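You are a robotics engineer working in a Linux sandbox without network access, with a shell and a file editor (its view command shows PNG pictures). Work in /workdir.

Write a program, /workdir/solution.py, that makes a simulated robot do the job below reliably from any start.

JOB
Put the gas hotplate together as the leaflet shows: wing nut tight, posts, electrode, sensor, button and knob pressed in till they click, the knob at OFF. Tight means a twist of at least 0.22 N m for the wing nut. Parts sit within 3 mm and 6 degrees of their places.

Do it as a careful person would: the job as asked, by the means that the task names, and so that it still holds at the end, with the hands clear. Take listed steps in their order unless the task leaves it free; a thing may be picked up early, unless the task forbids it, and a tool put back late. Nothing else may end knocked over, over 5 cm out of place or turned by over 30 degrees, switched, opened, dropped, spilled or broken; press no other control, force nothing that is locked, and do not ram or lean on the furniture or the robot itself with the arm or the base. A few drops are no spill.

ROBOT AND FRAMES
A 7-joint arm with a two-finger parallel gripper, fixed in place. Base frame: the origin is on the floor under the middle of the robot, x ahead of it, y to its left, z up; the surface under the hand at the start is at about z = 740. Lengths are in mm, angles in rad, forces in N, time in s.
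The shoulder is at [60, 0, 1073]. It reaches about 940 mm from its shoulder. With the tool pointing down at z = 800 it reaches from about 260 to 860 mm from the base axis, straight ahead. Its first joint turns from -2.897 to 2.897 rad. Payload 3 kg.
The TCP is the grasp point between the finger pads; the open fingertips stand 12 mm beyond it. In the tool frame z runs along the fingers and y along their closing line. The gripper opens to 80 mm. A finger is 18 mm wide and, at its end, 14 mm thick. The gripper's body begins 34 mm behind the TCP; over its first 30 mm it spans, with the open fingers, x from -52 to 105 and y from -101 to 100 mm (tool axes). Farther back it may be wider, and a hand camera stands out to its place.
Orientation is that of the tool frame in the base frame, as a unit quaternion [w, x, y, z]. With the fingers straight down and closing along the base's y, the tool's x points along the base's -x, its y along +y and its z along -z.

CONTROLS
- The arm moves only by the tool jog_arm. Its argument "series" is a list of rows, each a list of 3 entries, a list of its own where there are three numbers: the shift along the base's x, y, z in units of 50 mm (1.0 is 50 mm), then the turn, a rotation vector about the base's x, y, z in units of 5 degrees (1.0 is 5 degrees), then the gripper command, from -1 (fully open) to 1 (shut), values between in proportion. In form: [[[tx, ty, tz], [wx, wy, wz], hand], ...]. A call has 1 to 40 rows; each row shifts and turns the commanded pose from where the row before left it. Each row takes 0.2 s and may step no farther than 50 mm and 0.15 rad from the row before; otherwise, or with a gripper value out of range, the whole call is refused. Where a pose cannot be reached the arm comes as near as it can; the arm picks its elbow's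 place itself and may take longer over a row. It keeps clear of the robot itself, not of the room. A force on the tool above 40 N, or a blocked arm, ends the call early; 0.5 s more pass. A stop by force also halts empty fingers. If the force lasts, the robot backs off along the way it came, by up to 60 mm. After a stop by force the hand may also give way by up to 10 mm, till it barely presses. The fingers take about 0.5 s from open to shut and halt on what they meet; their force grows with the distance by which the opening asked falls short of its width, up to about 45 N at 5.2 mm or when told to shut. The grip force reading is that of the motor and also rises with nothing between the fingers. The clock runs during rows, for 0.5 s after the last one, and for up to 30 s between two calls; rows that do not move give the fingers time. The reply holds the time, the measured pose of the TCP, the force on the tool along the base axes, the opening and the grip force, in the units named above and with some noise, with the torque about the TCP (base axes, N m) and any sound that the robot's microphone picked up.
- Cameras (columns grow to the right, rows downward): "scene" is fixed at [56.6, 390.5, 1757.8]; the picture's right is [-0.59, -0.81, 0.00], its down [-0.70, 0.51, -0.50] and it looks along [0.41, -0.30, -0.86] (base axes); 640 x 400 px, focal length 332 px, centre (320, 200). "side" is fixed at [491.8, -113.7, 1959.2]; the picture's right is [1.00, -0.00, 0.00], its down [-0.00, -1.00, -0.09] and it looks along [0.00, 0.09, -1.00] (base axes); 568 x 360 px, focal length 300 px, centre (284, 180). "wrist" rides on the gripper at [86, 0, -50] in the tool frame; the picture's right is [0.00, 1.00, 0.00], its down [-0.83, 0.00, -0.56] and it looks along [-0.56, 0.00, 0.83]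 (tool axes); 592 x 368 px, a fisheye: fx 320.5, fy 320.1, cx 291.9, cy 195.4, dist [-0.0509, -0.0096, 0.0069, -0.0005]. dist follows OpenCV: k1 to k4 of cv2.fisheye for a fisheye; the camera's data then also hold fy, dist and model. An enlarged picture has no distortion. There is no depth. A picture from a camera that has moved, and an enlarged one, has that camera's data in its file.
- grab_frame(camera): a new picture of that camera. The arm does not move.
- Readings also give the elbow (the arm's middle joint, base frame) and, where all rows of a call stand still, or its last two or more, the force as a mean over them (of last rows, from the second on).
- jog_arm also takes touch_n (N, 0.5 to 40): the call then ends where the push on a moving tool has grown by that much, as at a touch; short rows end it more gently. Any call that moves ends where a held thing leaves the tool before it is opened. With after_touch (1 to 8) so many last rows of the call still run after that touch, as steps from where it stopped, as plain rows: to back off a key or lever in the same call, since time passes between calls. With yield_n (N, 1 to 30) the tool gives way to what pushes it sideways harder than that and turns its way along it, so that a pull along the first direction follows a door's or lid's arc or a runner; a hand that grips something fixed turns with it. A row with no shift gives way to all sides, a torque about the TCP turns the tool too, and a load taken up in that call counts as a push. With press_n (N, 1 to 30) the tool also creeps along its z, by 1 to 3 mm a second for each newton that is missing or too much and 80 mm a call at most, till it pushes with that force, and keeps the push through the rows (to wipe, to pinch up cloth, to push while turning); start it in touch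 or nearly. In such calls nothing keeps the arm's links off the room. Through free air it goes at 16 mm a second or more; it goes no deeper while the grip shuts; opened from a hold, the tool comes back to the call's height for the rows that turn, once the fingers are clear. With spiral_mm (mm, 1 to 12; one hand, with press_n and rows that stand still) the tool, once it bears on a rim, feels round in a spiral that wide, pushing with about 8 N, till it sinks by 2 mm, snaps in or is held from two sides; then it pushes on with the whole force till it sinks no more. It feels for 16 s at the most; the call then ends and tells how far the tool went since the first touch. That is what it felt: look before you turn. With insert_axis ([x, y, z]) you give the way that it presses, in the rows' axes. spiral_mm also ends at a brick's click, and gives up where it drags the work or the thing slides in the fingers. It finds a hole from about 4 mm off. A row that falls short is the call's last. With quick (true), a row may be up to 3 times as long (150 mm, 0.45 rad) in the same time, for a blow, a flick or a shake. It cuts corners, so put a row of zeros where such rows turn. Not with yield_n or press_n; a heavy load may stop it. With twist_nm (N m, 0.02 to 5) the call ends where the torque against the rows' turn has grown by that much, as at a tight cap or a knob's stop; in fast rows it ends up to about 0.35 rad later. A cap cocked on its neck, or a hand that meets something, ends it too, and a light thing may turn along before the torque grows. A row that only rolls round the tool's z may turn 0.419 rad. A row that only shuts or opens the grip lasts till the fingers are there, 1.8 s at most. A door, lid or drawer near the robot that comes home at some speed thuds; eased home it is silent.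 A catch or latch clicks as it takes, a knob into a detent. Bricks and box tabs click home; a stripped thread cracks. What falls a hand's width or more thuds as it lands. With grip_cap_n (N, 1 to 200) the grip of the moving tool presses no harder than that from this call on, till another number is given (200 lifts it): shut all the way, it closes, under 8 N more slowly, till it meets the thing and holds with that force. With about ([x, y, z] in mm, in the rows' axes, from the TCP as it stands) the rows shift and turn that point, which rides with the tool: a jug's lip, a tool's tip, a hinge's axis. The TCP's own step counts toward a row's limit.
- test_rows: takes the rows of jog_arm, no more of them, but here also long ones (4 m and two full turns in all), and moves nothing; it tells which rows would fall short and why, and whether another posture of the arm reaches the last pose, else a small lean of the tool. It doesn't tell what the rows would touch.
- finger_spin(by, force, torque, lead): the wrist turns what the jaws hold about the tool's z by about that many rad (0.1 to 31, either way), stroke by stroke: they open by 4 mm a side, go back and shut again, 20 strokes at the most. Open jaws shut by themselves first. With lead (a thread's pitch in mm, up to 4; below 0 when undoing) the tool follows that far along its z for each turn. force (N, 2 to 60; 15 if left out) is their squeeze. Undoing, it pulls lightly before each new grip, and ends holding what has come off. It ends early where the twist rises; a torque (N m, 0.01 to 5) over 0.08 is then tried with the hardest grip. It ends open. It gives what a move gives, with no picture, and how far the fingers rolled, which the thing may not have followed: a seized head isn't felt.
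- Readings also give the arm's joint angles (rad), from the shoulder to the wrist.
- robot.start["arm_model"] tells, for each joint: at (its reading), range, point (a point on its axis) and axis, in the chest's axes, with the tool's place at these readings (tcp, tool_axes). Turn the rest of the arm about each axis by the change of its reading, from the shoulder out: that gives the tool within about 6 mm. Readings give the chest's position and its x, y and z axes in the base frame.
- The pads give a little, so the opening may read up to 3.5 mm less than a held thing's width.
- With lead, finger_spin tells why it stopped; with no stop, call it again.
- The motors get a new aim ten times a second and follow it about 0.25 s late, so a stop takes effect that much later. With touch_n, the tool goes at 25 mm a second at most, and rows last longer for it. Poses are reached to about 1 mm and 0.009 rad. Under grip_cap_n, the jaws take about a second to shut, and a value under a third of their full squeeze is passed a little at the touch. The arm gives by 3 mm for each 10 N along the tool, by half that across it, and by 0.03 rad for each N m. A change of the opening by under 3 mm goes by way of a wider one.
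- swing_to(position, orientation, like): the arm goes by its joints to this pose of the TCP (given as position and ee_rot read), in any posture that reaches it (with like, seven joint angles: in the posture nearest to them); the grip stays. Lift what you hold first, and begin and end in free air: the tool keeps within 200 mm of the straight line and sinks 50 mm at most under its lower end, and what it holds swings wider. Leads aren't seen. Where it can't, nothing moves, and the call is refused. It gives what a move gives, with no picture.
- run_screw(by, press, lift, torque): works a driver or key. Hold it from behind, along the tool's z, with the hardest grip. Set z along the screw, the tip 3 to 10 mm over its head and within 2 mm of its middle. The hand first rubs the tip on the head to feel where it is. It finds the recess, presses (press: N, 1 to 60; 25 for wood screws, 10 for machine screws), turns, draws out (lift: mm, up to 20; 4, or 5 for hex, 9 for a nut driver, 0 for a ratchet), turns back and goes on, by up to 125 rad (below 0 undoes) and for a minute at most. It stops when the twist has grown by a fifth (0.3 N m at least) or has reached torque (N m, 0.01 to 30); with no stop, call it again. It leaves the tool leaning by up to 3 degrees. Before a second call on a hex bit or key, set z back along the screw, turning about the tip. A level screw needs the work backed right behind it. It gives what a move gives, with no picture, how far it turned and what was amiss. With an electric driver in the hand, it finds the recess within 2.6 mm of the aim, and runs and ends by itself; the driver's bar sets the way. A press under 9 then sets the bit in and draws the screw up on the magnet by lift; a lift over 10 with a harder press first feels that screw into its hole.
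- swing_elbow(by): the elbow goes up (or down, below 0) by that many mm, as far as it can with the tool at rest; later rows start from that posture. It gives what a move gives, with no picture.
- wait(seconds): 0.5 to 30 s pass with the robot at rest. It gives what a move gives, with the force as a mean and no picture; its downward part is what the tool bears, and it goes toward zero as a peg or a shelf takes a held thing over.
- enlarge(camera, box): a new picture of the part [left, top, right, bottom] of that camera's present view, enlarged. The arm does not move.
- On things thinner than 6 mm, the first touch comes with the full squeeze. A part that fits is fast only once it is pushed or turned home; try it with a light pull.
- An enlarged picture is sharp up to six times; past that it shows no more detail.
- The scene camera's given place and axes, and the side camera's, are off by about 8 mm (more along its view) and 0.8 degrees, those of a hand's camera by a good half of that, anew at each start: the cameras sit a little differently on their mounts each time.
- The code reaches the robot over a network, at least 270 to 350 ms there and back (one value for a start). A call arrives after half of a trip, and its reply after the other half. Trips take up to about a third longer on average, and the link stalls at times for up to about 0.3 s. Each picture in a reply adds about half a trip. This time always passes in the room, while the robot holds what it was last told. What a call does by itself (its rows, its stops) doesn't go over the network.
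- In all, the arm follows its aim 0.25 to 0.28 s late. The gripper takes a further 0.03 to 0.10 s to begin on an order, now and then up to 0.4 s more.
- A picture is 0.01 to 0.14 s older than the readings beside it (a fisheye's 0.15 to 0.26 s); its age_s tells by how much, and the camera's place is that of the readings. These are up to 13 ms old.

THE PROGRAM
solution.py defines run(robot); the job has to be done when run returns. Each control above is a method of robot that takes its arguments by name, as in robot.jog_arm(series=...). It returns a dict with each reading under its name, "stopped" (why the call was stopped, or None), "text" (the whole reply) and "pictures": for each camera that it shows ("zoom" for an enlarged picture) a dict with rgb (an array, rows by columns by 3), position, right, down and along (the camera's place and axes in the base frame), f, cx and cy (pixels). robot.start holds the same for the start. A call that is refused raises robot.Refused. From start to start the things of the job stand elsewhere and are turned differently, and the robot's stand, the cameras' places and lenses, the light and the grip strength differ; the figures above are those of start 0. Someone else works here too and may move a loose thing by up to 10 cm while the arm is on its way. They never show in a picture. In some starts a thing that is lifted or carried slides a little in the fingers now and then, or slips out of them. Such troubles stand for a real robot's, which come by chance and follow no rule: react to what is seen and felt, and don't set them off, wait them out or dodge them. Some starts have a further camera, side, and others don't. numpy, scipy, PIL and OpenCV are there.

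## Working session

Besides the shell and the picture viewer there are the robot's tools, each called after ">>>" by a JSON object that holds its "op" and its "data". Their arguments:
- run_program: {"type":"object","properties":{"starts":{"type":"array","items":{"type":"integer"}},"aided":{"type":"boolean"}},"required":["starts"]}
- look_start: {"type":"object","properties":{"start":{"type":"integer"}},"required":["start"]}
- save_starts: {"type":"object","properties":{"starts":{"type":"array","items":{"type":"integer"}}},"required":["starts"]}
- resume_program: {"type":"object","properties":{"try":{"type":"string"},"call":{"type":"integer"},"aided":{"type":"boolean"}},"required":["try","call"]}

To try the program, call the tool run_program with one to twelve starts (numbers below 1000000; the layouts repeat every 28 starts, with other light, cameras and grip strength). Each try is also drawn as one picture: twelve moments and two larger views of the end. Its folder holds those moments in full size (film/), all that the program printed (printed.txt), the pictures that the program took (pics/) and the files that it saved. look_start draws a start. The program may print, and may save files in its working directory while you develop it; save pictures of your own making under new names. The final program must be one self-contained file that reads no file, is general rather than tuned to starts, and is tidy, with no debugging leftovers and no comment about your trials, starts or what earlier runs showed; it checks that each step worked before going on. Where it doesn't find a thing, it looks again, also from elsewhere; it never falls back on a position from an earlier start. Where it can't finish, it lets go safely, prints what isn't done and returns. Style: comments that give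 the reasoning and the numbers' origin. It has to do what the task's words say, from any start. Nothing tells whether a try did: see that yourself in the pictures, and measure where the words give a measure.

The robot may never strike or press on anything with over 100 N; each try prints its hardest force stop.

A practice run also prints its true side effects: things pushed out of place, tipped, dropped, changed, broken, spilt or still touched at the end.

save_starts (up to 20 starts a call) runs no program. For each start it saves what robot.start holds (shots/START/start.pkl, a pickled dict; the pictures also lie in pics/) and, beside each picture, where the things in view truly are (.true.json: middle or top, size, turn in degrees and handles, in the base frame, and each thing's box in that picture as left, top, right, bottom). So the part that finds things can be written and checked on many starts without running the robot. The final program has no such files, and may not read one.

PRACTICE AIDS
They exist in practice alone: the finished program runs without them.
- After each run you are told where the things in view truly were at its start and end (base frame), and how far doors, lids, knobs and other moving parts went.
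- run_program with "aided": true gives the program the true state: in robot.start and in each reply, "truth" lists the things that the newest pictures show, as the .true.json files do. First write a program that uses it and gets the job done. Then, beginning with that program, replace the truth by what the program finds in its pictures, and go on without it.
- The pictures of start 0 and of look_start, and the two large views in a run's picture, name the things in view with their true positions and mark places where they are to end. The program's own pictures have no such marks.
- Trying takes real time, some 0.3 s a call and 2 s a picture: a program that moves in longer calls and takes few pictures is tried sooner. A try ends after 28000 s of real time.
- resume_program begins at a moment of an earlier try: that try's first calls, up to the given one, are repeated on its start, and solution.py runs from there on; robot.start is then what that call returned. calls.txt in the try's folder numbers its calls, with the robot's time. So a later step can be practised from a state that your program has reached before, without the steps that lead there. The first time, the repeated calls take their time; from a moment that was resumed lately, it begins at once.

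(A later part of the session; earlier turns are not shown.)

View /tmp/a.png

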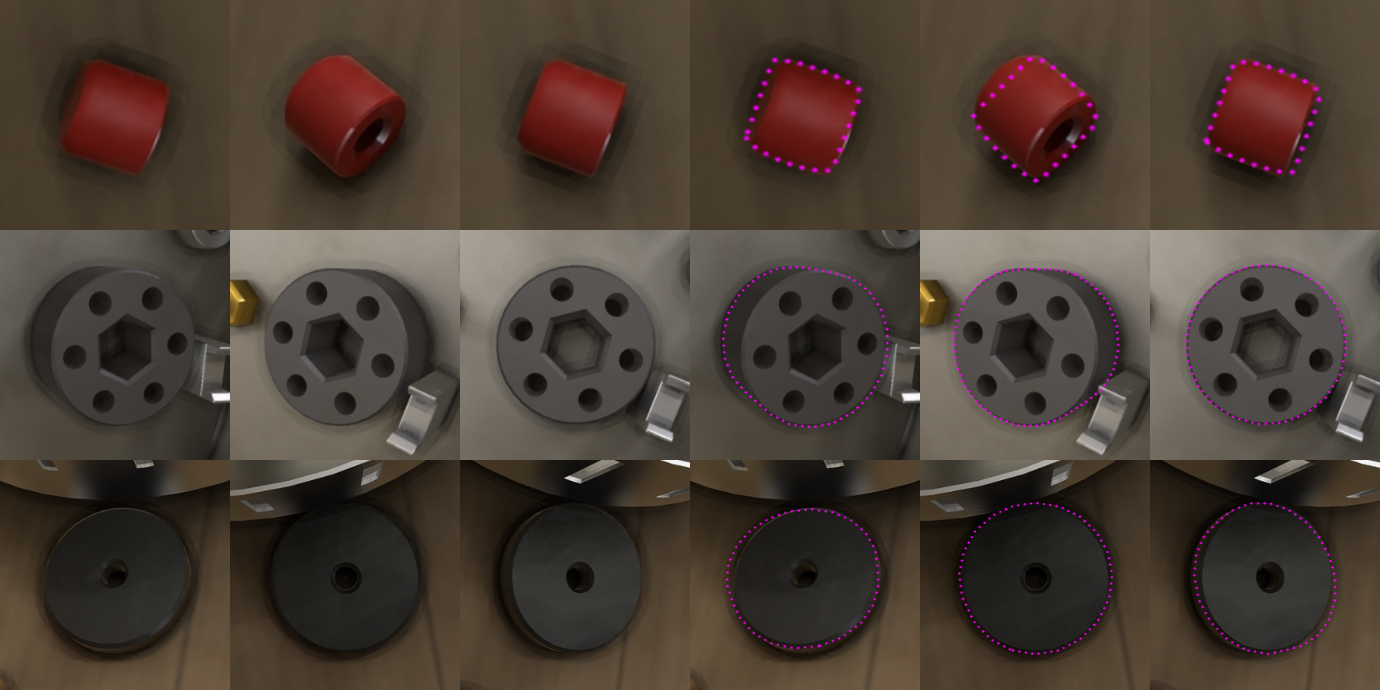

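```bash
cd /workdir; wc -l dev/src/*; cat dev/src/10_geometry.py dev/src/20_planner.py dev/src/30_hand.py
```

```text
   104 dev/src/10_geometry.py
   160 dev/src/20_planner.py
   146 dev/src/30_hand.py
   251 dev/src/40_vision.py
    59 dev/src/50_drum.py
   212 dev/src/60_parts.py
   177 dev/src/65_fallen.py
   395 dev/src/70_scene.py
   321 dev/src/80_moves.py
   373 dev/src/85_steps.py
    34 dev/src/90_run.py
  2232 total
import re
from collections import namedtuple
from contextlib import suppress
from functools import partial
from itertools import product

import cv2
import numpy as np
from scipy import ndimage
from scipy.spatial.transform import Rotation

X, Y, Z = np.eye(3)
TABLE = 740.0  # height of the work surface, as the task gives it


class Trouble(Exception):
    """A step did not work; its caller looks again and retries, or gives up."""


class Stuck(Trouble):
    """Trying again would not help."""


# ---------------------------------------------------------------- geometry
# Poses are 4 x 4 matrices in mm; angles are in degrees unless said otherwise.

def move(x=0.0, y=0.0, z=0.0):
    pose = np.eye(4)
    pose[:3, 3] = x, y, z
    return pose


def turn(axis, degrees):
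    pose = np.eye(4)
    pose[:3, :3] = cv2.Rodrigues(np.radians(degrees) * np.asarray(axis, float))[0]
    return pose


def twist(six):
    """The pose of a shift (mm) and a rotation vector (degrees)."""
    return move(*six[:3]) @ turn(six[3:6], 1.0)


def upright(x, y, z, yaw=0.0):
    return move(x, y, z) @ turn(Z, yaw)


def pointing_down(yaw=0.0, pitch=0.0, roll=0.0):
    """Tool orientation; at yaw 0 the camera is on the -x side, and pitch raises it."""
    return turn(Z, yaw) @ turn(Y, pitch) @ turn(X, roll) @ np.diag([-1.0, 1.0, -1.0, 1.0])


def carry(pose, points):
    """Points through one pose, or through each of a stack of poses."""
    points = np.asarray(points, float)
    if pose.ndim == 2:
        return points @ pose[:3, :3].T + pose[:3, 3]
    return points @ pose[:, :3, :3].transpose(0, 2, 1) + pose[:, None, :3, 3]


def inverse(pose):
    return np.linalg.inv(pose)


def length(vectors):
    return np.linalg.norm(vectors, axis=-1)


def unit(vectors):
    return vectors / (length(vectors)[..., None] + 1e-9)


def polar(radius, bearing):
    return radius * np.cos(np.radians(bearing)), radius * np.sin(np.radians(bearing))


def yaw_of(pose):
    return np.degrees(np.arctan2(pose[1, 0], pose[0, 0]))


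def tilt_of(pose):
    return np.degrees(np.arccos(np.clip(pose[2, 2], -1, 1)))


def wrapped(degrees, period=360):
    return (degrees + period / 2) % period - period / 2


def difference(goal, pose):
    """Shift (mm) and rotation vector (degrees), in base axes, from pose to goal."""
    spin = Rotation.from_matrix(goal[:3, :3] @ pose[:3, :3].T).as_rotvec()
    return goal[:3, 3] - pose[:3, 3], np.degrees(spin)


def shell(low, high, spacing):
    """Points on the faces of a box."""
    axes = [np.linspace(a, b, int(np.ceil((b - a) / spacing)) + 1) for a, b in zip(low, high)]
    faces = []
    for k in range(3):
        ends = [axis[[0, -1]] if j == k else axis for j, axis in enumerate(axes)]
        faces.append(np.stack(np.meshgrid(*ends), -1).reshape(-1, 3))
    return np.unique(np.concatenate(faces), axis=0)


# ---------------------------------------------------------------- kinematics and clearance

class Kinematics:
    """Forward and inverse kinematics of the arm model, for many postures at once."""

    def __init__(self, start):
        model = start["arm_model"]
        chest = move(*start["chest position"])
        chest[:3, :3] = np.array(start["chest axes"]).T
        self.zero = np.array(model["at"])
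        self.low, self.high = np.array(model["range"]).T
        self.points = carry(chest, model["point"])
        self.axes = unit(np.array(model["axis"]) @ chest[:3, :3].T)
        tool = move(*model["tcp"])
        tool[:3, :3] = Rotation.from_matrix(np.array(model["tool_axes"]).T).as_matrix()
        self.tool = chest @ tool

    def forward(self, q):
        """Tool poses, and the point and the axis of each joint."""
        pose = np.tile(np.eye(4), (len(q), 1, 1))
        points, axes = [], []
        for point, axis, angle in zip(self.points, self.axes, (q - self.zero).T):
            points.append(pose[:, :3, :3] @ point + pose[:, :3, 3])
            axes.append(pose[:, :3, :3] @ axis)
            cross = np.cross(np.eye(3), axis)
            joint = np.tile(np.eye(4), (len(q), 1, 1))
            joint[:, :3, :3] += (np.sin(angle)[:, None, None] * cross
                                 + (1 - np.cos(angle))[:, None, None] * (cross @ cross))
            joint[:, :3, 3] = point - joint[:, :3, :3] @ point
            pose = pose @ joint
        return pose @ self.tool, np.stack(points, 1), np.stack(axes, 1)

    def jacobian(self, q):
        """Tool poses and Jacobians, with 300 mm weighed like one radian."""
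        pose, points, axes = self.forward(q)
        linear = np.cross(axes, pose[:, None, :3, 3] - points) / 300
        return pose, np.concatenate([linear, axes], 2).transpose(0, 2, 1)

    def solve(self, goals, q, rounds=40, relax=0.25):
        """Damped least squares from q; the spare freedom backs away from the joints' ends."""
        q = np.array(q, float)
        for k in range(rounds + 1):
            pose, jac = self.jacobian(q)
            spin = Rotation.from_matrix(goals[:, :3, :3] @ pose[:, :3, :3].transpose(0, 2, 1))
            error = np.hstack([(goals[:, :3, 3] - pose[:, :3, 3]) / 300, spin.as_rotvec()])
            if k == rounds:
                return q, length(error) < 0.004
            wish = 2 * (np.maximum(self.low + 0.6 - q, 0) - np.maximum(q - self.high + 0.6, 0))
            wish[:, 2] -= 0.4 * q[:, 2]  # keeps the elbow up
            wish *= relax if k < rounds - 6 else 0
            rest = error[..., None] - jac @ wish[..., None]
            square = jac @ jac.transpose(0, 2, 1) + 2e-3 * np.eye(6)
            step = wish + (jac.transpose(0, 2, 1) @ np.linalg.solve(square, rest))[..., 0]
            step *= np.minimum(1, 0.5 / (np.abs(step).max(1, keepdims=True) + 1e-9))
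            q = np.clip(q + step, self.low, self.high)

    def strain(self, q):
        """Cost of a posture: near a joint's end, near a singular one, or with the elbow low."""
        room = np.minimum(q - self.low, self.high - q).min(1)
        agility = np.linalg.svd(self.jacobian(q)[1], compute_uv=False)[:, -1]
        cost = 12 * np.maximum(0.45 - room, 0) + 20 * np.maximum(0.25 - agility, 0) + 0.5 * q[:, 2] ** 2
        return np.where((room > 0.08) & (agility > 0.07), cost, np.inf)

    def postures(self, goals):
        """The best of a few elbow-up postures for each pose, and its cost (inf: out of reach)."""
        offset = goals[:, :3, 3] - 200 * goals[:, :3, 2] - self.points[0]
        bearing = np.arctan2(offset[:, 1], offset[:, 0])
        yaw = np.arctan2(goals[:, 1, 0] * -1 - goals[:, 0, 1], goals[:, 1, 1] - goals[:, 0, 0])
        middle = (self.low[6] + self.high[6]) / 2
        seeds = []
        for swivel, extra in ((0, 0), (0.7, 0.7), (-0.7, -0.7)):
            q = np.tile([0, 0.2, swivel, 1.9, 0, 1.0, 0], (len(goals), 1))
            q[:, 0] = bearing - 0.8 * swivel
            q[:, 6] = middle + wrapped(bearing - yaw + extra - middle, 2 * np.pi)
            seeds.append(np.clip(q, self.low, self.high))
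        q, solved = self.solve(np.tile(goals, (3, 1, 1)), np.concatenate(seeds))
        cost = np.where(solved, self.strain(q), np.inf).reshape(3, -1)
        best, each = cost.argmin(0), np.arange(len(goals))
        return q.reshape(3, -1, 7)[best, each], cost[best, each]

    def spare_reach(self, goals):
        """How much farther the arm could stretch at each pose, whatever the joints' ends."""
        shoulder, elbow, wrist = self.points[[1, 3, 5]]
        offset, seen = carry(inverse(self.tool), wrist), carry(inverse(goals), shoulder[None])[:, 0]
        needed = np.hypot(length(seen[:, :2]) - length(offset[:2]), seen[:, 2] - offset[2])
        return length(elbow - shoulder) + length(wrist - elbow) - needed

    def links(self, q):
        """Tool poses, and points on the undersides of balls that cover the forearm and the wrist."""
        pose, points, axes = self.forward(q)
        elbow, wrist = points[:, 3], points[:, 5]
        balls = [elbow + t * (wrist - elbow) for t in (0, 0.35, 0.7, 1)]
        balls += [wrist + side * axes[:, 5] for side in (-70, 70)]
        balls += [pose[:, :3, 3] - back * pose[:, :3, 2] for back in (130, 200, 250)]
        bowl = [(*polar(55 * np.cos(dip), bearing), -55 * np.sin(dip))
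                for dip, step in ((0, 30), (0.55, 36), (1.1, 72), (1.57, 360)) for bearing in range(0, 360, step)]
        return pose, (np.stack(balls, 1)[:, :, None] + bowl).reshape(len(q), -1, 3)


# The gripper's body, its flange, the bracket behind and the camera in the tool frame: the task's
# figures, refined by touching the table's edge with each side.
PALM = np.concatenate([shell((-17, -96, -42), (17, 96, -34), 8), shell((-21, -101, -70), (21, 101, -42), 10),
                       shell((-24, -101, -100), (24, 101, -70), 15), shell((-30, -50, -110), (30, 50, -70), 15),
                       shell((-52, -16, -105), (-21, 16, -43), 10),
                       shell((21, -16, -60), (100, 16, -47), 8), shell((30, -14, -100), (109, 14, -62), 12)])
# A finger is 18 x 14 mm at the tip and 21 x 26 mm at the root.
FINGER = shell((-9, 0, -34), (9, 14, 12), 4.7)
FINGER[:, :2] *= 1 + (12 - FINGER[:, 2:]) / (320, 54)
TIP = FINGER[FINGER[:, 2] == 12]


def finger_points(opening, finger=FINGER):
    """Both fingers at this opening, or at each of several."""
    points = finger + np.multiply.outer(opening, Y)[..., None, :] / 2
    return np.concatenate([points, points * [1, -1, 1]], -2)


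class HeightMap:
    """The highest thing over each 2 mm cell; hands come and go vertically, so that suffices."""
    CELL, CORNER, SIZE = 2.0, np.array([-300.0, -1200.0]), (800, 1200)

    def __init__(self):
        self.heights = np.full(self.SIZE, TABLE, np.float32)
        self.grown = {}

    def cells(self, points):
        index = np.rint((points[..., :2] - self.CORNER) / self.CELL).astype(np.int32)
        return np.clip(index[..., 0], 0, self.SIZE[0] - 1), np.clip(index[..., 1], 0, self.SIZE[1] - 1)

    def add(self, points):
        np.maximum.at(self.heights, self.cells(points), points[:, 2])

    def places(self):
        return np.dstack([np.indices(self.SIZE).transpose(1, 2, 0) * self.CELL + self.CORNER, self.heights])

    def under(self, points):
        return self.heights[self.cells(points)]

    def headroom(self, points, aside):
        """For each set of points: its least height above all that is within that distance to the side."""
        if aside not in self.grown:
            size = 2 * int(round(aside / self.CELL)) + 1
            self.grown[aside] = cv2.dilate(self.heights, cv2.getStructuringElement(cv2.MORPH_ELLIPSE, (size, size)))
        return (points[..., 2] - self.grown[aside][self.cells(points)]).min(-1)

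    def clears(self, points, aside, above):
        return self.headroom(points, aside) >= above

    def crowding(self, poses, opening):
        """Cost of the hand's nearness to things at each pose (inf: too near)."""
        fingers = carry(poses, finger_points(opening))
        cost = np.where(self.clears(fingers, 2, 0.8), 2.0 * ~self.clears(fingers, 4, 0.8), np.inf)
        free = np.isfinite(cost)
        if free.any():
            palm = carry(poses[free], PALM)
            extra = 3.0 * ~self.clears(palm, 10, 7) + 1.0 * ~self.clears(palm, 20, 7)
            cost[free] += np.where(self.clears(palm, 6, 3), extra, np.inf)
        return cost


# ---------------------------------------------------------------- motion

class Hand:
    """The robot's controls, with the pose that it was last told to take."""

    def __init__(self, robot):
        self.robot = robot
        self.kin = Kinematics(robot.start)
        self.opening = 80.0  # as commanded
        self.load = None  # points of the held thing in the tool frame
        self.held_width = 0.0
        self.last_held = None  # where it was last felt between the pads
        self.snapped = False
        self.note(robot.start)
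        self.aim = self.pose

    def note(self, reply):
        w, x, y, z = reply["ee_rot"]
        self.pose = move(*reply["position"])
        self.pose[:3, :3] = Rotation.from_quat([x, y, z, w]).as_matrix()
        self.q = np.array(reply["joint angles"])
        self.width = reply["width"]
        self.force = np.array(reply.get("mean force", reply["wrist_force"]))
        self.snapped |= any(line.startswith("heard") and "snap" in line for line in reply["text"].split("\n"))
        if self.load is not None and self.width < self.held_width - 4:
            self.load = None
            self.aim = self.pose
            raise Trouble("the part slipped out of the fingers")
        self.last_held = self.pose[:3, 3]
        return reply

    def rows(self, goals, step, settle):
        """Rows along straight lines through the goals: step mm and step / 6 degrees each at most."""
        rows, start, grip = [], self.aim, 1 - self.opening / 40
        for goal in goals:
            shift, spin = difference(goal, start)
            count = int(np.ceil(max(length(shift) / step, length(spin) / min(8, max(step / 6, 2)), 1e-6)))
            rows += [[(shift / count / 50).tolist(), (spin / count / 5).tolist(), grip]] * count
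            start = goal
        return rows + [[[0, 0, 0], [0, 0, 0], grip]] * settle

    def go(self, *goals, step=40, settle=0, **options):
        """Moves in straight lines; True if it got there without a stop."""
        rows = self.rows(goals, step, settle)
        for first in range(0, len(rows), 40):
            reply = self.note(self.robot.jog_arm(series=rows[first:first + 40], **options))
            short = "out of reach" in reply["text"] and length(difference(goals[-1], self.pose)[0]) > 3
            if reply["stopped"] or (short and first + 40 >= len(rows)):
                self.aim = self.pose
                return False
        self.aim = self.pose if "press_n" in options else goals[-1]
        return True

    def rise(self, height, **options):
        return self.go(move(z=height) @ self.aim, **options)

    def set_opening(self, opening, **options):
        self.opening = float(np.clip(opening, 0, 80))
        self.go(self.aim, settle=1, **options)

    def release(self, opening):
        self.load = None
        self.set_opening(opening)

    def path_is_free(self, world, start, end):
        """Is the straight line in joint space well clear, for the hand, its load and the arm?"""
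        count = int(np.abs(end - start).max() / 0.04) + 3
        poses, balls = self.kin.links(np.linspace(start, end, count))
        parts = [PALM[::3], finger_points(max(self.width, self.opening))[::5]]
        points = np.concatenate(parts + ([] if self.load is None else [self.load]))
        return world.clears(carry(poses, points), 20, 20).all() and world.clears(balls, 20, 20).all()

    def swing(self, goal, q):
        """One joint move; halved where swing_to's bounds (200 mm aside, 50 mm down) might bend it."""
        places = self.kin.forward(np.linspace(self.q, q, 9))[0][:, :3, 3]
        aside = length(places - np.linspace(places[0], places[-1], 9)).max()
        if aside < 150 and places[:, 2].min() > min(places[0, 2], places[-1, 2]) - 35:
            x, y, z, w = Rotation.from_matrix(goal[:3, :3]).as_quat().tolist()
            try:
                reply = self.note(self.robot.swing_to(position=goal[:3, 3].tolist(),
                                                      orientation=[w, x, y, z], like=q.tolist()))
                self.aim = self.pose if reply["stopped"] else goal
                if reply["stopped"]:
                    raise Trouble("the arm was stopped on its way")
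                return
            except self.robot.Refused:
                if np.abs(q - self.q).max() < 0.5:  # so short that a straight move is much the same
                    return self.reach(goal)
        half = (self.q + q) / 2
        self.swing(self.kin.forward(half[None])[0][0], half)
        self.swing(goal, q)

    def reach(self, *goals, **options):
        if not self.go(*goals, **options):
            raise Trouble("the hand did not get there")

    def lifts(self, world, pose, q):
        """The heights straight above a pose at which the hand is free to swing, each with its posture."""
        found = []
        for up in (0, 30, 60, 100, 150, 210, 280):
            (q,), (solved,) = self.kin.solve((move(z=up) @ pose)[None], q[None], 10, 0)
            if up and not solved:
                break
            found += [(up, q)] * bool(self.path_is_free(world, q, q))
        return found

    def routes(self, world, goal, q):
        """Heights to rise by and to come down by, and the postures between: direct ways first, then detours."""
        pairs = sorted(product(self.lifts(world, self.pose, self.q), self.lifts(world, goal, q)),
                       key=lambda pair: pair[0][0] + pair[1][0])
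        yield from ((up, over, [start, end]) for (up, start), (over, end) in pairs)
        places = np.linspace(self.pose[:2, 3], goal[:2, 3], 3)
        stops, costs = self.kin.postures(np.array([move(*place, TABLE + 300) @ pointing_down(yaw)
                                                   for place in (*places, *520 * unit(places))
                                                   for yaw in range(0, 360, 30)]))
        costs += length(stops - self.q) + length(stops - q)
        for k, ((up, start), (over, end)) in product(np.argsort(costs)[:np.isfinite(costs).sum()], pairs[-1:]):
            yield up, over, [start, stops[k], end]

    def travel(self, world, goal, q):
        """Goes up, across by the joints and down to goal, no higher than the things ask for."""
        for up, over, postures in self.routes(world, goal, q):
            if all(self.path_is_free(world, start, end) for start, end in zip(postures, postures[1:])):
                if up and not self.rise(up, step=25):
                    raise Trouble("the hand could not rise")
                for stop in postures[1:-1]:
                    self.swing(self.kin.forward(stop[None])[0][0], stop)
                self.swing(move(z=over) @ goal, postures[-1])
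                if over and not self.go(goal, step=25):
                    raise Trouble("the hand could not come down")
                return
        raise Trouble("there is no free way")

    def rate(self, world, poses, opening):
        """Postures and costs for working at these poses and coming down on them from above."""
        cost = world.crowding(poses, np.minimum(opening, 80))
        q = np.zeros((len(poses), 7))
        free = np.isfinite(cost)
        if free.any():
            q[free], strain = self.kin.postures(poses[free])
            above, solved = self.kin.solve(move(z=70) @ poses[free], q[free], 10, 0)
            clear = world.clears(self.kin.links(q[free])[1], 10, 10)
            cost[free] += np.where(solved & clear, np.maximum(strain, self.kin.strain(above)), np.inf)
        return q, cost
```

```bash
cd /workdir; cat dev/src/80_moves.py
```

```text
# ---------------------------------------------------------------- picking up and putting down

# A grip is the tool's pose on the part. It is taken at pose, in the posture start, and brings the part to
# target, in the posture end.
Transfer = namedtuple("Transfer", "cost grip pose start target end opening askew", defaults=(80, False))
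Drag = namedtuple("Drag", "cost pose start shift")

SLIDE = 5.5  # how far a part may slide down between the pads and still be held


def tip_depth(lean):
    """How far the lowest corner of a leaning finger lies below the TCP."""
    return 12 * np.cos(np.radians(lean)) + 9 * abs(np.sin(np.radians(lean)))


def grips_from_above(height, yaws=range(0, 360, 15), leans=(0,)):
    """Tool poses in a part's frame, each with a cost; a lean gains reach but is second best."""
    return [(move(z=height + tip_depth(lean) - 12) @ pointing_down(yaw, lean), abs(lean) / 6)
            for lean in leans for yaw in yaws]


def any_way_round(pose, step=15):
    return np.array([pose @ turn(Z, yaw) for yaw in range(0, 360, step)])


class Mover:
    """Carries parts from where they lie to where they are wanted."""

    def __init__(self, hand, eye, scene):
        self.hand, self.eye, self.scene = hand, eye, scene
        self.held = self.grip = self.origin = None
        self.failures = []  # poses of the tool at which a grip came to nothing

    def obstacles(self, part):
        """The map without the part itself; only an arm's spigot can be in the hand's way."""
        world = self.scene.map(but=part)
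        if part.kind is ARM:
            world.add(carry(part.pose, ARM.spigot))
        return world

    def plan(self, part, grips, width, targets, surcharge=0.0):
        """The easiest pair of a grip and a target, or None if the hand has no room for any."""
        grips, costs = map(np.array, zip(*grips))
        world, poses = self.obstacles(part), part.pose @ grips
        starts, effort = self.hand.rate(world, poses, width + 9)
        best = self.pair(part, grips, poses, starts, costs + effort, width, targets, surcharge)[0]
        return best and best._replace(opening=self.room_to_open(world, best.pose, width))

    def pair(self, part, grips, poses, starts, costs, width, targets, surcharge):
        """Adds to each grip's cost that of its easiest target; returns the best transfer and its grip's index."""
        world, best, index = self.scene.map(but=part), None, None
        costs = costs + 0.2 * length(starts - self.hand.q)
        for failure in self.failures:  # the same grip would most likely fail in the same way
            costs += 4 * ((length(poses[:, :3, 3] - failure[:3, 3]) < 8) & (abs(poses[:, :3, 1] @ failure[:3, 1]) > 0.93))
        for k in np.argsort(costs)[:60]:
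            if not costs[k] + np.min(surcharge) + 0.7 < (best.cost if best else np.inf):
                break
            ends, total = self.hand.rate(world, targets @ grips[k], width + 9)
            total += costs[k] + surcharge + 0.15 * length(ends - starts[k])
            j = total.argmin()
            if total[j] < (best.cost if best else np.inf):
                best, index = Transfer(total[j], grips[k], poses[k], starts[k], targets[j], ends[j]), k
        return best, index

    def arrange(self, part, grips, width, targets, surcharge=0.0):
        """The plan for a part; one that is hemmed in is drawn clear instead, and has to be measured again."""
        transfer = self.plan(part, grips, width, targets, surcharge)
        if transfer is None and not (part.kind in PEGS and tilt_of(part.pose) < 45):
            self.drag(part, self.plan_drag(part, grips, width, targets, surcharge))
            raise Trouble(f"the {part.kind.name} was hemmed in, and has been drawn clear")
        return transfer

    def free_shifts(self, part, world):
        """Straight ways along which a part can slide without climbing anything or falling far."""
        shifts = np.array([(*polar(distance, bearing), 0) for distance in (12, 24, 38, 54, 72, 92, 120, 160, 220)
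                           for bearing in range(0, 360, 8)])
        solid = carry(part.pose, part.kind.solid[::len(part.kind.solid) // 200])
        ways = solid + np.linspace(0, 1, 24)[:, None, None, None] * shifts[:, None]
        buried = (ways[..., 2] < world.under(ways) - 3).mean(-1)
        middles = ways.mean(2)
        fall = world.under(middles[0]) - world.under(middles).min(0)
        return shifts[(buried.max(0) < buried[0] + 0.006) & (fall < 10) & self.scene.on_table(middles[-1], 20)]

    def fingertip_poses(self, part):
        """Poses of the shut fingertips on top of a part, each with a cost: flat on it, or with one edge."""
        body, alone = BODIES[part.kind], HeightMap()
        alone.add(carry(part.pose, part.kind.solid))
        spots = [body.middle] + [spot for spot in body.core[::2] if 8 < length(spot - body.middle) < 25]
        touches = [(0, x, y) for x, y in ((0, 0), (7, 0), (-7, 0), (0, 10), (0, -10))]
        touches += [(lean, -9 * np.sign(lean), 0) for lean in (20, -20, 35, -35, 48)]
        poses, costs = map(np.array, zip(*(
            (move(*carry(part.pose, spot)) @ pointing_down(yaw, lean) @ move(-x, -y, -12),
             abs(lean) / 20 + 0.5 * bool(x or y) + length(spot - body.middle) / 15)
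            for spot in spots for lean, x, y in touches for yaw in range(0, 360, 15))))
        poses[:, 2, 3] -= alone.headroom(carry(poses, finger_points(0)), 2)
        return poses, costs

    def plan_drag(self, part, grips, width, targets, surcharge=0.0):
        """The best way to draw a part to where one of the grips has room, or None."""
        hand, world, pose = self.hand, self.scene.map(but=part), part.pose
        holds, tolls = map(np.array, zip(*grips))

        def promise(shift):
            poses = move(*shift) @ pose @ holds
            stretch = np.maximum(40 - hand.kin.spare_reach(poses), 0) ** 2 / 100
            return (tolls + stretch + world.crowding(poses, width + 9)).min() + length(shift) / 40

        tips, costs = self.fingertip_poses(part)
        starts, effort = hand.rate(world, tips, 0)
        order = np.argsort(costs + effort)[:min(150, np.isfinite(effort).sum())]
        tips, starts, costs = tips[order], starts[order], (costs + effort)[order]
        shifts, drags = self.free_shifts(part, world) if len(order) else [], []
        for hope, shift in sorted(((promise(shift), shift) for shift in shifts), key=lambda s: s[0])[:40]:
            if len(drags) == 4 or np.isinf(hope):
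                break
            ends, solved = hand.kin.solve(move(*shift) @ tips, starts, 15, 0)
            shares = np.linspace(1, 0, int(length(shift) / 15) + 2, endpoint=False)
            total = costs + np.max([world.crowding(move(*share * shift) @ tips, 0) for share in shares], 0)
            total[~solved | np.isinf(hand.kin.strain(ends))] = np.inf
            if np.isfinite(total.min()):
                part.pose, k = move(*shift) @ pose, total.argmin()
                transfer, part.pose = self.plan(part, grips, width, targets, surcharge), pose
                if transfer:
                    drags.append(Drag(transfer.cost + total[k] / 2 + length(shift) / 40, tips[k], starts[k], shift))
        return min(drags, key=lambda drag: drag.cost, default=None)

    def drag(self, part, drag):
        """The pads grip far better than the table does, so a light press on a part's top takes it along."""
        if drag is None:
            raise Trouble(f"the hand has no room to take the {part.kind.name}")
        hand = self.hand
        hand.set_opening(0)
        self.hover(self.scene.map(), drag.pose, drag.start, 20)
        if abs(self.lower(drag.pose, 2, beyond=7, step=1.5)) < 6:
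            hand.rise(-1.8, step=1, settle=1)  # the arm gives 3 mm for each 10 N
            hand.go(move(*drag.shift) @ hand.aim, step=4, touch_n=10)
            part.pose = move(*drag.shift) @ part.pose
        hand.rise(50, step=8)

    def plan_askew(self, part, width, targets, surcharge):
        """For an arm or a fallen peg that cannot be drawn clear either: the fingers come down askew and off centre.

        Shutting then sweeps the bar to the middle and into line, from up to about 60 degrees off.
        Few such poses are free, so the best of many random ones are improved step by step.
        """
        if part.kind is ARM:
            roll = ARM.uppermost(part.pose)
            to_bar, half, half_length = turn(X, roll), ARM.half_height(roll), 49
        else:
            body = BODIES[part.kind]
            to_bar, half, half_length = move(*body.middle) @ turn(Y, -90), body.thickness, np.ptp(body.core) / 2 + 4
        bar, kin = part.pose @ to_bar, self.hand.kin
        world, others = self.scene.map(), self.scene.map(but=part)
        outline = carry(inverse(to_bar), part.kind.solid[::40])

        def build(choices):
            place, skew, pitch, tip, offset, lift, opening, side = choices.T
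            poses, grips = np.tile(np.eye(4), (2, len(choices), 1, 1))
            for stack, angles in ((poses, (skew + 180 * (side > 0), pitch, tip)),
                                  (grips, (180 * (side > 0), pitch, 0 * tip))):
                stack[:, :3, :3] = Rotation.from_euler("ZYX", np.stack(angles, 1), True).as_matrix() * [-1, 1, -1]
            slope = np.abs(poses[:, 2, 1])
            height = tip_depth(pitch) + slope * (opening / 2 + 14) + lift - half
            poses[:, :3, 3] = grips[:, :3, 3] = np.stack([place, 0 * place, height], 1)
            poses[:, :2, 3] += (offset * (opening / 2 - 8))[:, None] * poses[:, :2, 1]
            bite = 2 * half - lift - slope * (opening / 2 + 20)  # how far the higher pad reaches down the bar
            touch = np.abs(place) + 9 / np.cos(np.radians(skew)) + 6 * np.abs(np.tan(np.radians(skew)))
            swept = carry(bar @ poses @ inverse(grips), outline + 3 * Z)
            cost = (np.abs(skew) / 25 + np.abs(offset) * opening / 30 + np.abs(tip) / 8 + np.abs(pitch) / 40
                    + np.maximum(8 - bite, 0) ** 2 / 4 + np.maximum(touch + 7 - half_length, 0) ** 2 / 20
                    + 100 * (swept[..., 2] < others.under(swept)).mean(1))
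            shutting = np.concatenate([finger_points(opening * share, TIP) for share in (0, 0.33, 0.66)], 1)
            cost += 20 * ~others.clears(carry(bar @ poses, shutting), 0, 0)
            return bar @ poses, to_bar @ grips, opening, cost

        def score(choices):
            poses, _, opening, cost = build(choices)
            fingers, palm = carry(poses, finger_points(opening)[:, ::2]), carry(poses, PALM[::2])
            margins = (fingers, 2, 1, 10), (fingers, 4, 1, 2), (palm, 6, 3, 10), (palm, 10, 7, 3)
            for points, aside, above, toll in margins:
                lack = np.maximum(above - world.headroom(points, aside), 0)
                cost += toll * ((lack > 0) + lack / 50)
            spare = kin.spare_reach(poses)
            return cost + np.maximum(30 - spare, 0) ** 2 / 80 + 15 * (spare < 7)

        low = np.array([5 - half_length, -66, -50, -10, -1, 1.5, 20, -1])
        high = np.array([half_length - 5, 66, 50, 10, 1, 7, 80, 1])
        choices = np.random.uniform(low, high, (16, 1000, 8))
        choices = np.concatenate([batch[np.argsort(score(batch))[:8]] for batch in choices])
        for spread in np.geomspace(0.15, 0.02, 20):
            noise = np.random.normal(0, spread, (8, *choices.shape)) * (np.arange(8) > 0)[:, None, None]
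            trials = np.clip(choices + noise * (high - low), low, high)
            scores = score(trials.reshape(-1, 8)).reshape(8, -1)
            choices = trials[scores.argmin(0), np.arange(len(choices))]
        poses, grips, openings, costs = build(choices)
        starts, effort = self.hand.rate(world, poses, openings)
        best, k = self.pair(part, grips, poses, starts, np.where(costs < 20, costs + effort, np.inf),
                            width, targets, surcharge)
        return best and best._replace(opening=openings[k], askew=True)

    @staticmethod
    def room_to_open(world, pose, width):
        """The widest of a few openings that crowds the fingers no more than the narrowest."""
        openings = np.minimum(width + np.array([26, 18, 13, 9]), 80)
        return openings[world.crowding(np.array([pose] * 4), openings).argmin()]

    def hover(self, world, pose, q, height):
        above = move(z=height) @ pose
        self.hand.travel(world, above, self.hand.kin.solve(above[None], q[None], 10, 0)[0][0])

    def grasp(self, part, transfer, width):
        """Comes down on a part and shuts; the width read shows whether it is between the pads."""
        hand, pose = self.hand, transfer.pose
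        hand.set_opening(transfer.opening)
        self.hover(self.scene.map(), pose, transfer.start, 55)
        if not self.scene.still_there(part):
            raise Trouble(f"the {part.kind.name} has been moved")
        if not hand.go(pose, step=6, touch_n=5):
            self.failures.append(pose)
            raise Trouble(f"the fingers met something at the {part.kind.name}")
        # Shutting centres the part between the pads and squares it to them; the rest of the offset stays.
        shift, spin = difference(inverse(pose) @ hand.pose, np.eye(4))
        self.grip = transfer.grip @ move(shift[0], 0, shift[2]) @ turn(Y, spin[1])
        if transfer.askew:  # a gentle pinch shoves nothing aside; the full squeeze comes above the drum's rim
            hand.set_opening(0, grip_cap_n=6)
            hand.rise(90 if hand.width > width - 2 else 0, step=6)
        hand.set_opening(0, grip_cap_n=200)
        if abs(hand.width - width) > 2:
            hand.go(pose, step=6, touch_n=3)
            hand.set_opening(transfer.opening)
            self.failures.append(pose)
            self.scene.misses += [part.centre] * part.rough
            raise Trouble(f"the fingers missed the {part.kind.name}")
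        self.held, self.origin = part, (pose, transfer.start)
        # It may slide down in the fingers, or swing down where it is pinched near one end.
        solid = carry(inverse(self.grip), part.kind.solid[::23])
        hand.load = np.vstack([solid + 10 * Z] + [move(z=length(solid).max())[None, :3, 3]] * transfer.askew)
        hand.held_width = hand.width
        self.scene.parts.remove(part)

    def fetch(self, part, transfer, width, height):
        """Picks a part up and holds it this high over its target; returns the tool's pose at the target."""
        if transfer is None:
            raise Trouble(f"the hand has no room to take the {part.kind.name}")
        self.grasp(part, transfer, width)
        if not transfer.askew:
            self.hand.reach(move(z=25) @ self.hand.aim, step=5)
        goal = transfer.target @ self.grip
        # The part may have slid down in the fingers, so the last 25 mm go by touch.
        self.hover(self.scene.map(), goal, transfer.end, height + 25)
        self.lower(move(z=height) @ goal, 3, beyond=0, step=5)
        return goal

    def lower(self, goal, force, beyond=3, step=2):
        """Goes down till the force has grown by that much; returns how far above goal that was."""
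        self.hand.go(move(z=-beyond) @ goal, step=step, touch_n=force)
        return self.hand.pose[2, 3] - goal[2, 3]

    def feel_for_hole(self, goal, force):
        """Lets the robot search in a spiral with what bears on a rim; returns the height left."""
        self.hand.go(self.hand.aim, settle=6, press_n=force, spiral_mm=5, insert_axis=[0, 0, -1])
        return self.hand.pose[2, 3] - goal[2, 3]

    def insert(self, goal, forces):
        """Lowers a part that may rub in its hole, or miss it by a little; True if it is home.

        A part that has slid down in the fingers is home that much sooner, and firm there.
        """
        before = np.inf
        for force in forces:
            gap = self.lower(goal, force)
            if gap < 1.2 or (gap < SLIDE and before - gap < 0.6):
                return True
            before = gap
        return gap < SLIDE or self.feel_for_hole(goal, forces[-1]) < SLIDE

    def feel_height(self, top, force=2):
        """Touches a level surface with the shut fingertips; returns how far above that pose it lies."""
        hand, world = self.hand, self.scene.map()
        grips, costs = map(np.array, zip(*grips_from_above(12, leans=(0, 20, -20))))
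        q, effort = hand.rate(world, move(z=3) @ top @ grips, 0)
        k = (costs + effort + 0.5 * length(q - hand.q)).argmin()
        hand.set_opening(0)
        self.hover(world, top @ grips[k], q[k], 16)
        gap = self.lower(top @ grips[k], force, beyond=4 + force, step=1.5)
        hand.rise(force + 2, step=1.5)
        hand.rise(25, step=12)
        return gap

    def let_go(self, pose, width, fitted=False, rough=False):
        """Opens, rises clear and notes that the part now lies at this pose."""
        part, hand = self.held, self.hand
        part.pose, part.fitted, part.rough, self.held = pose, fitted, rough, None
        hand.release(self.room_to_open(self.scene.map(), hand.pose, width))
        self.scene.parts.append(part)
        hand.rise(55, step=12)

    def recover(self):
        """After trouble: puts back what is held, or else sets it down; and brings the hand clear."""
        hand = self.hand
        with suppress(Trouble):
            if hand.load is not None:
                pose, q = self.origin
                self.failures.append(pose)
                hand.rise(25, step=8)
                self.hover(self.scene.map(), pose, q, 25)
                self.lower(pose, 3, step=4)
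                return self.let_go(pose @ inverse(self.grip), hand.width, rough=self.held.rough)
        with suppress(Trouble):
            if hand.load is not None:
                hand.rise(TABLE - hand.pose[2, 3], step=4, touch_n=3)
        if self.held is not None:
            part = Part(self.held.kind, hand.pose @ inverse(self.grip), fallen=True)
            stops = int(length((hand.last_held - part.centre)[:2]) / 150 + 1.5)
            part.trail = list(np.linspace(part.centre, hand.last_held, stops)[1:])
            self.scene.parts.append(part)
        self.held = None
        hand.release(max(hand.opening, min(hand.width + 10, 80)))
        hand.rise(70, step=12)
```

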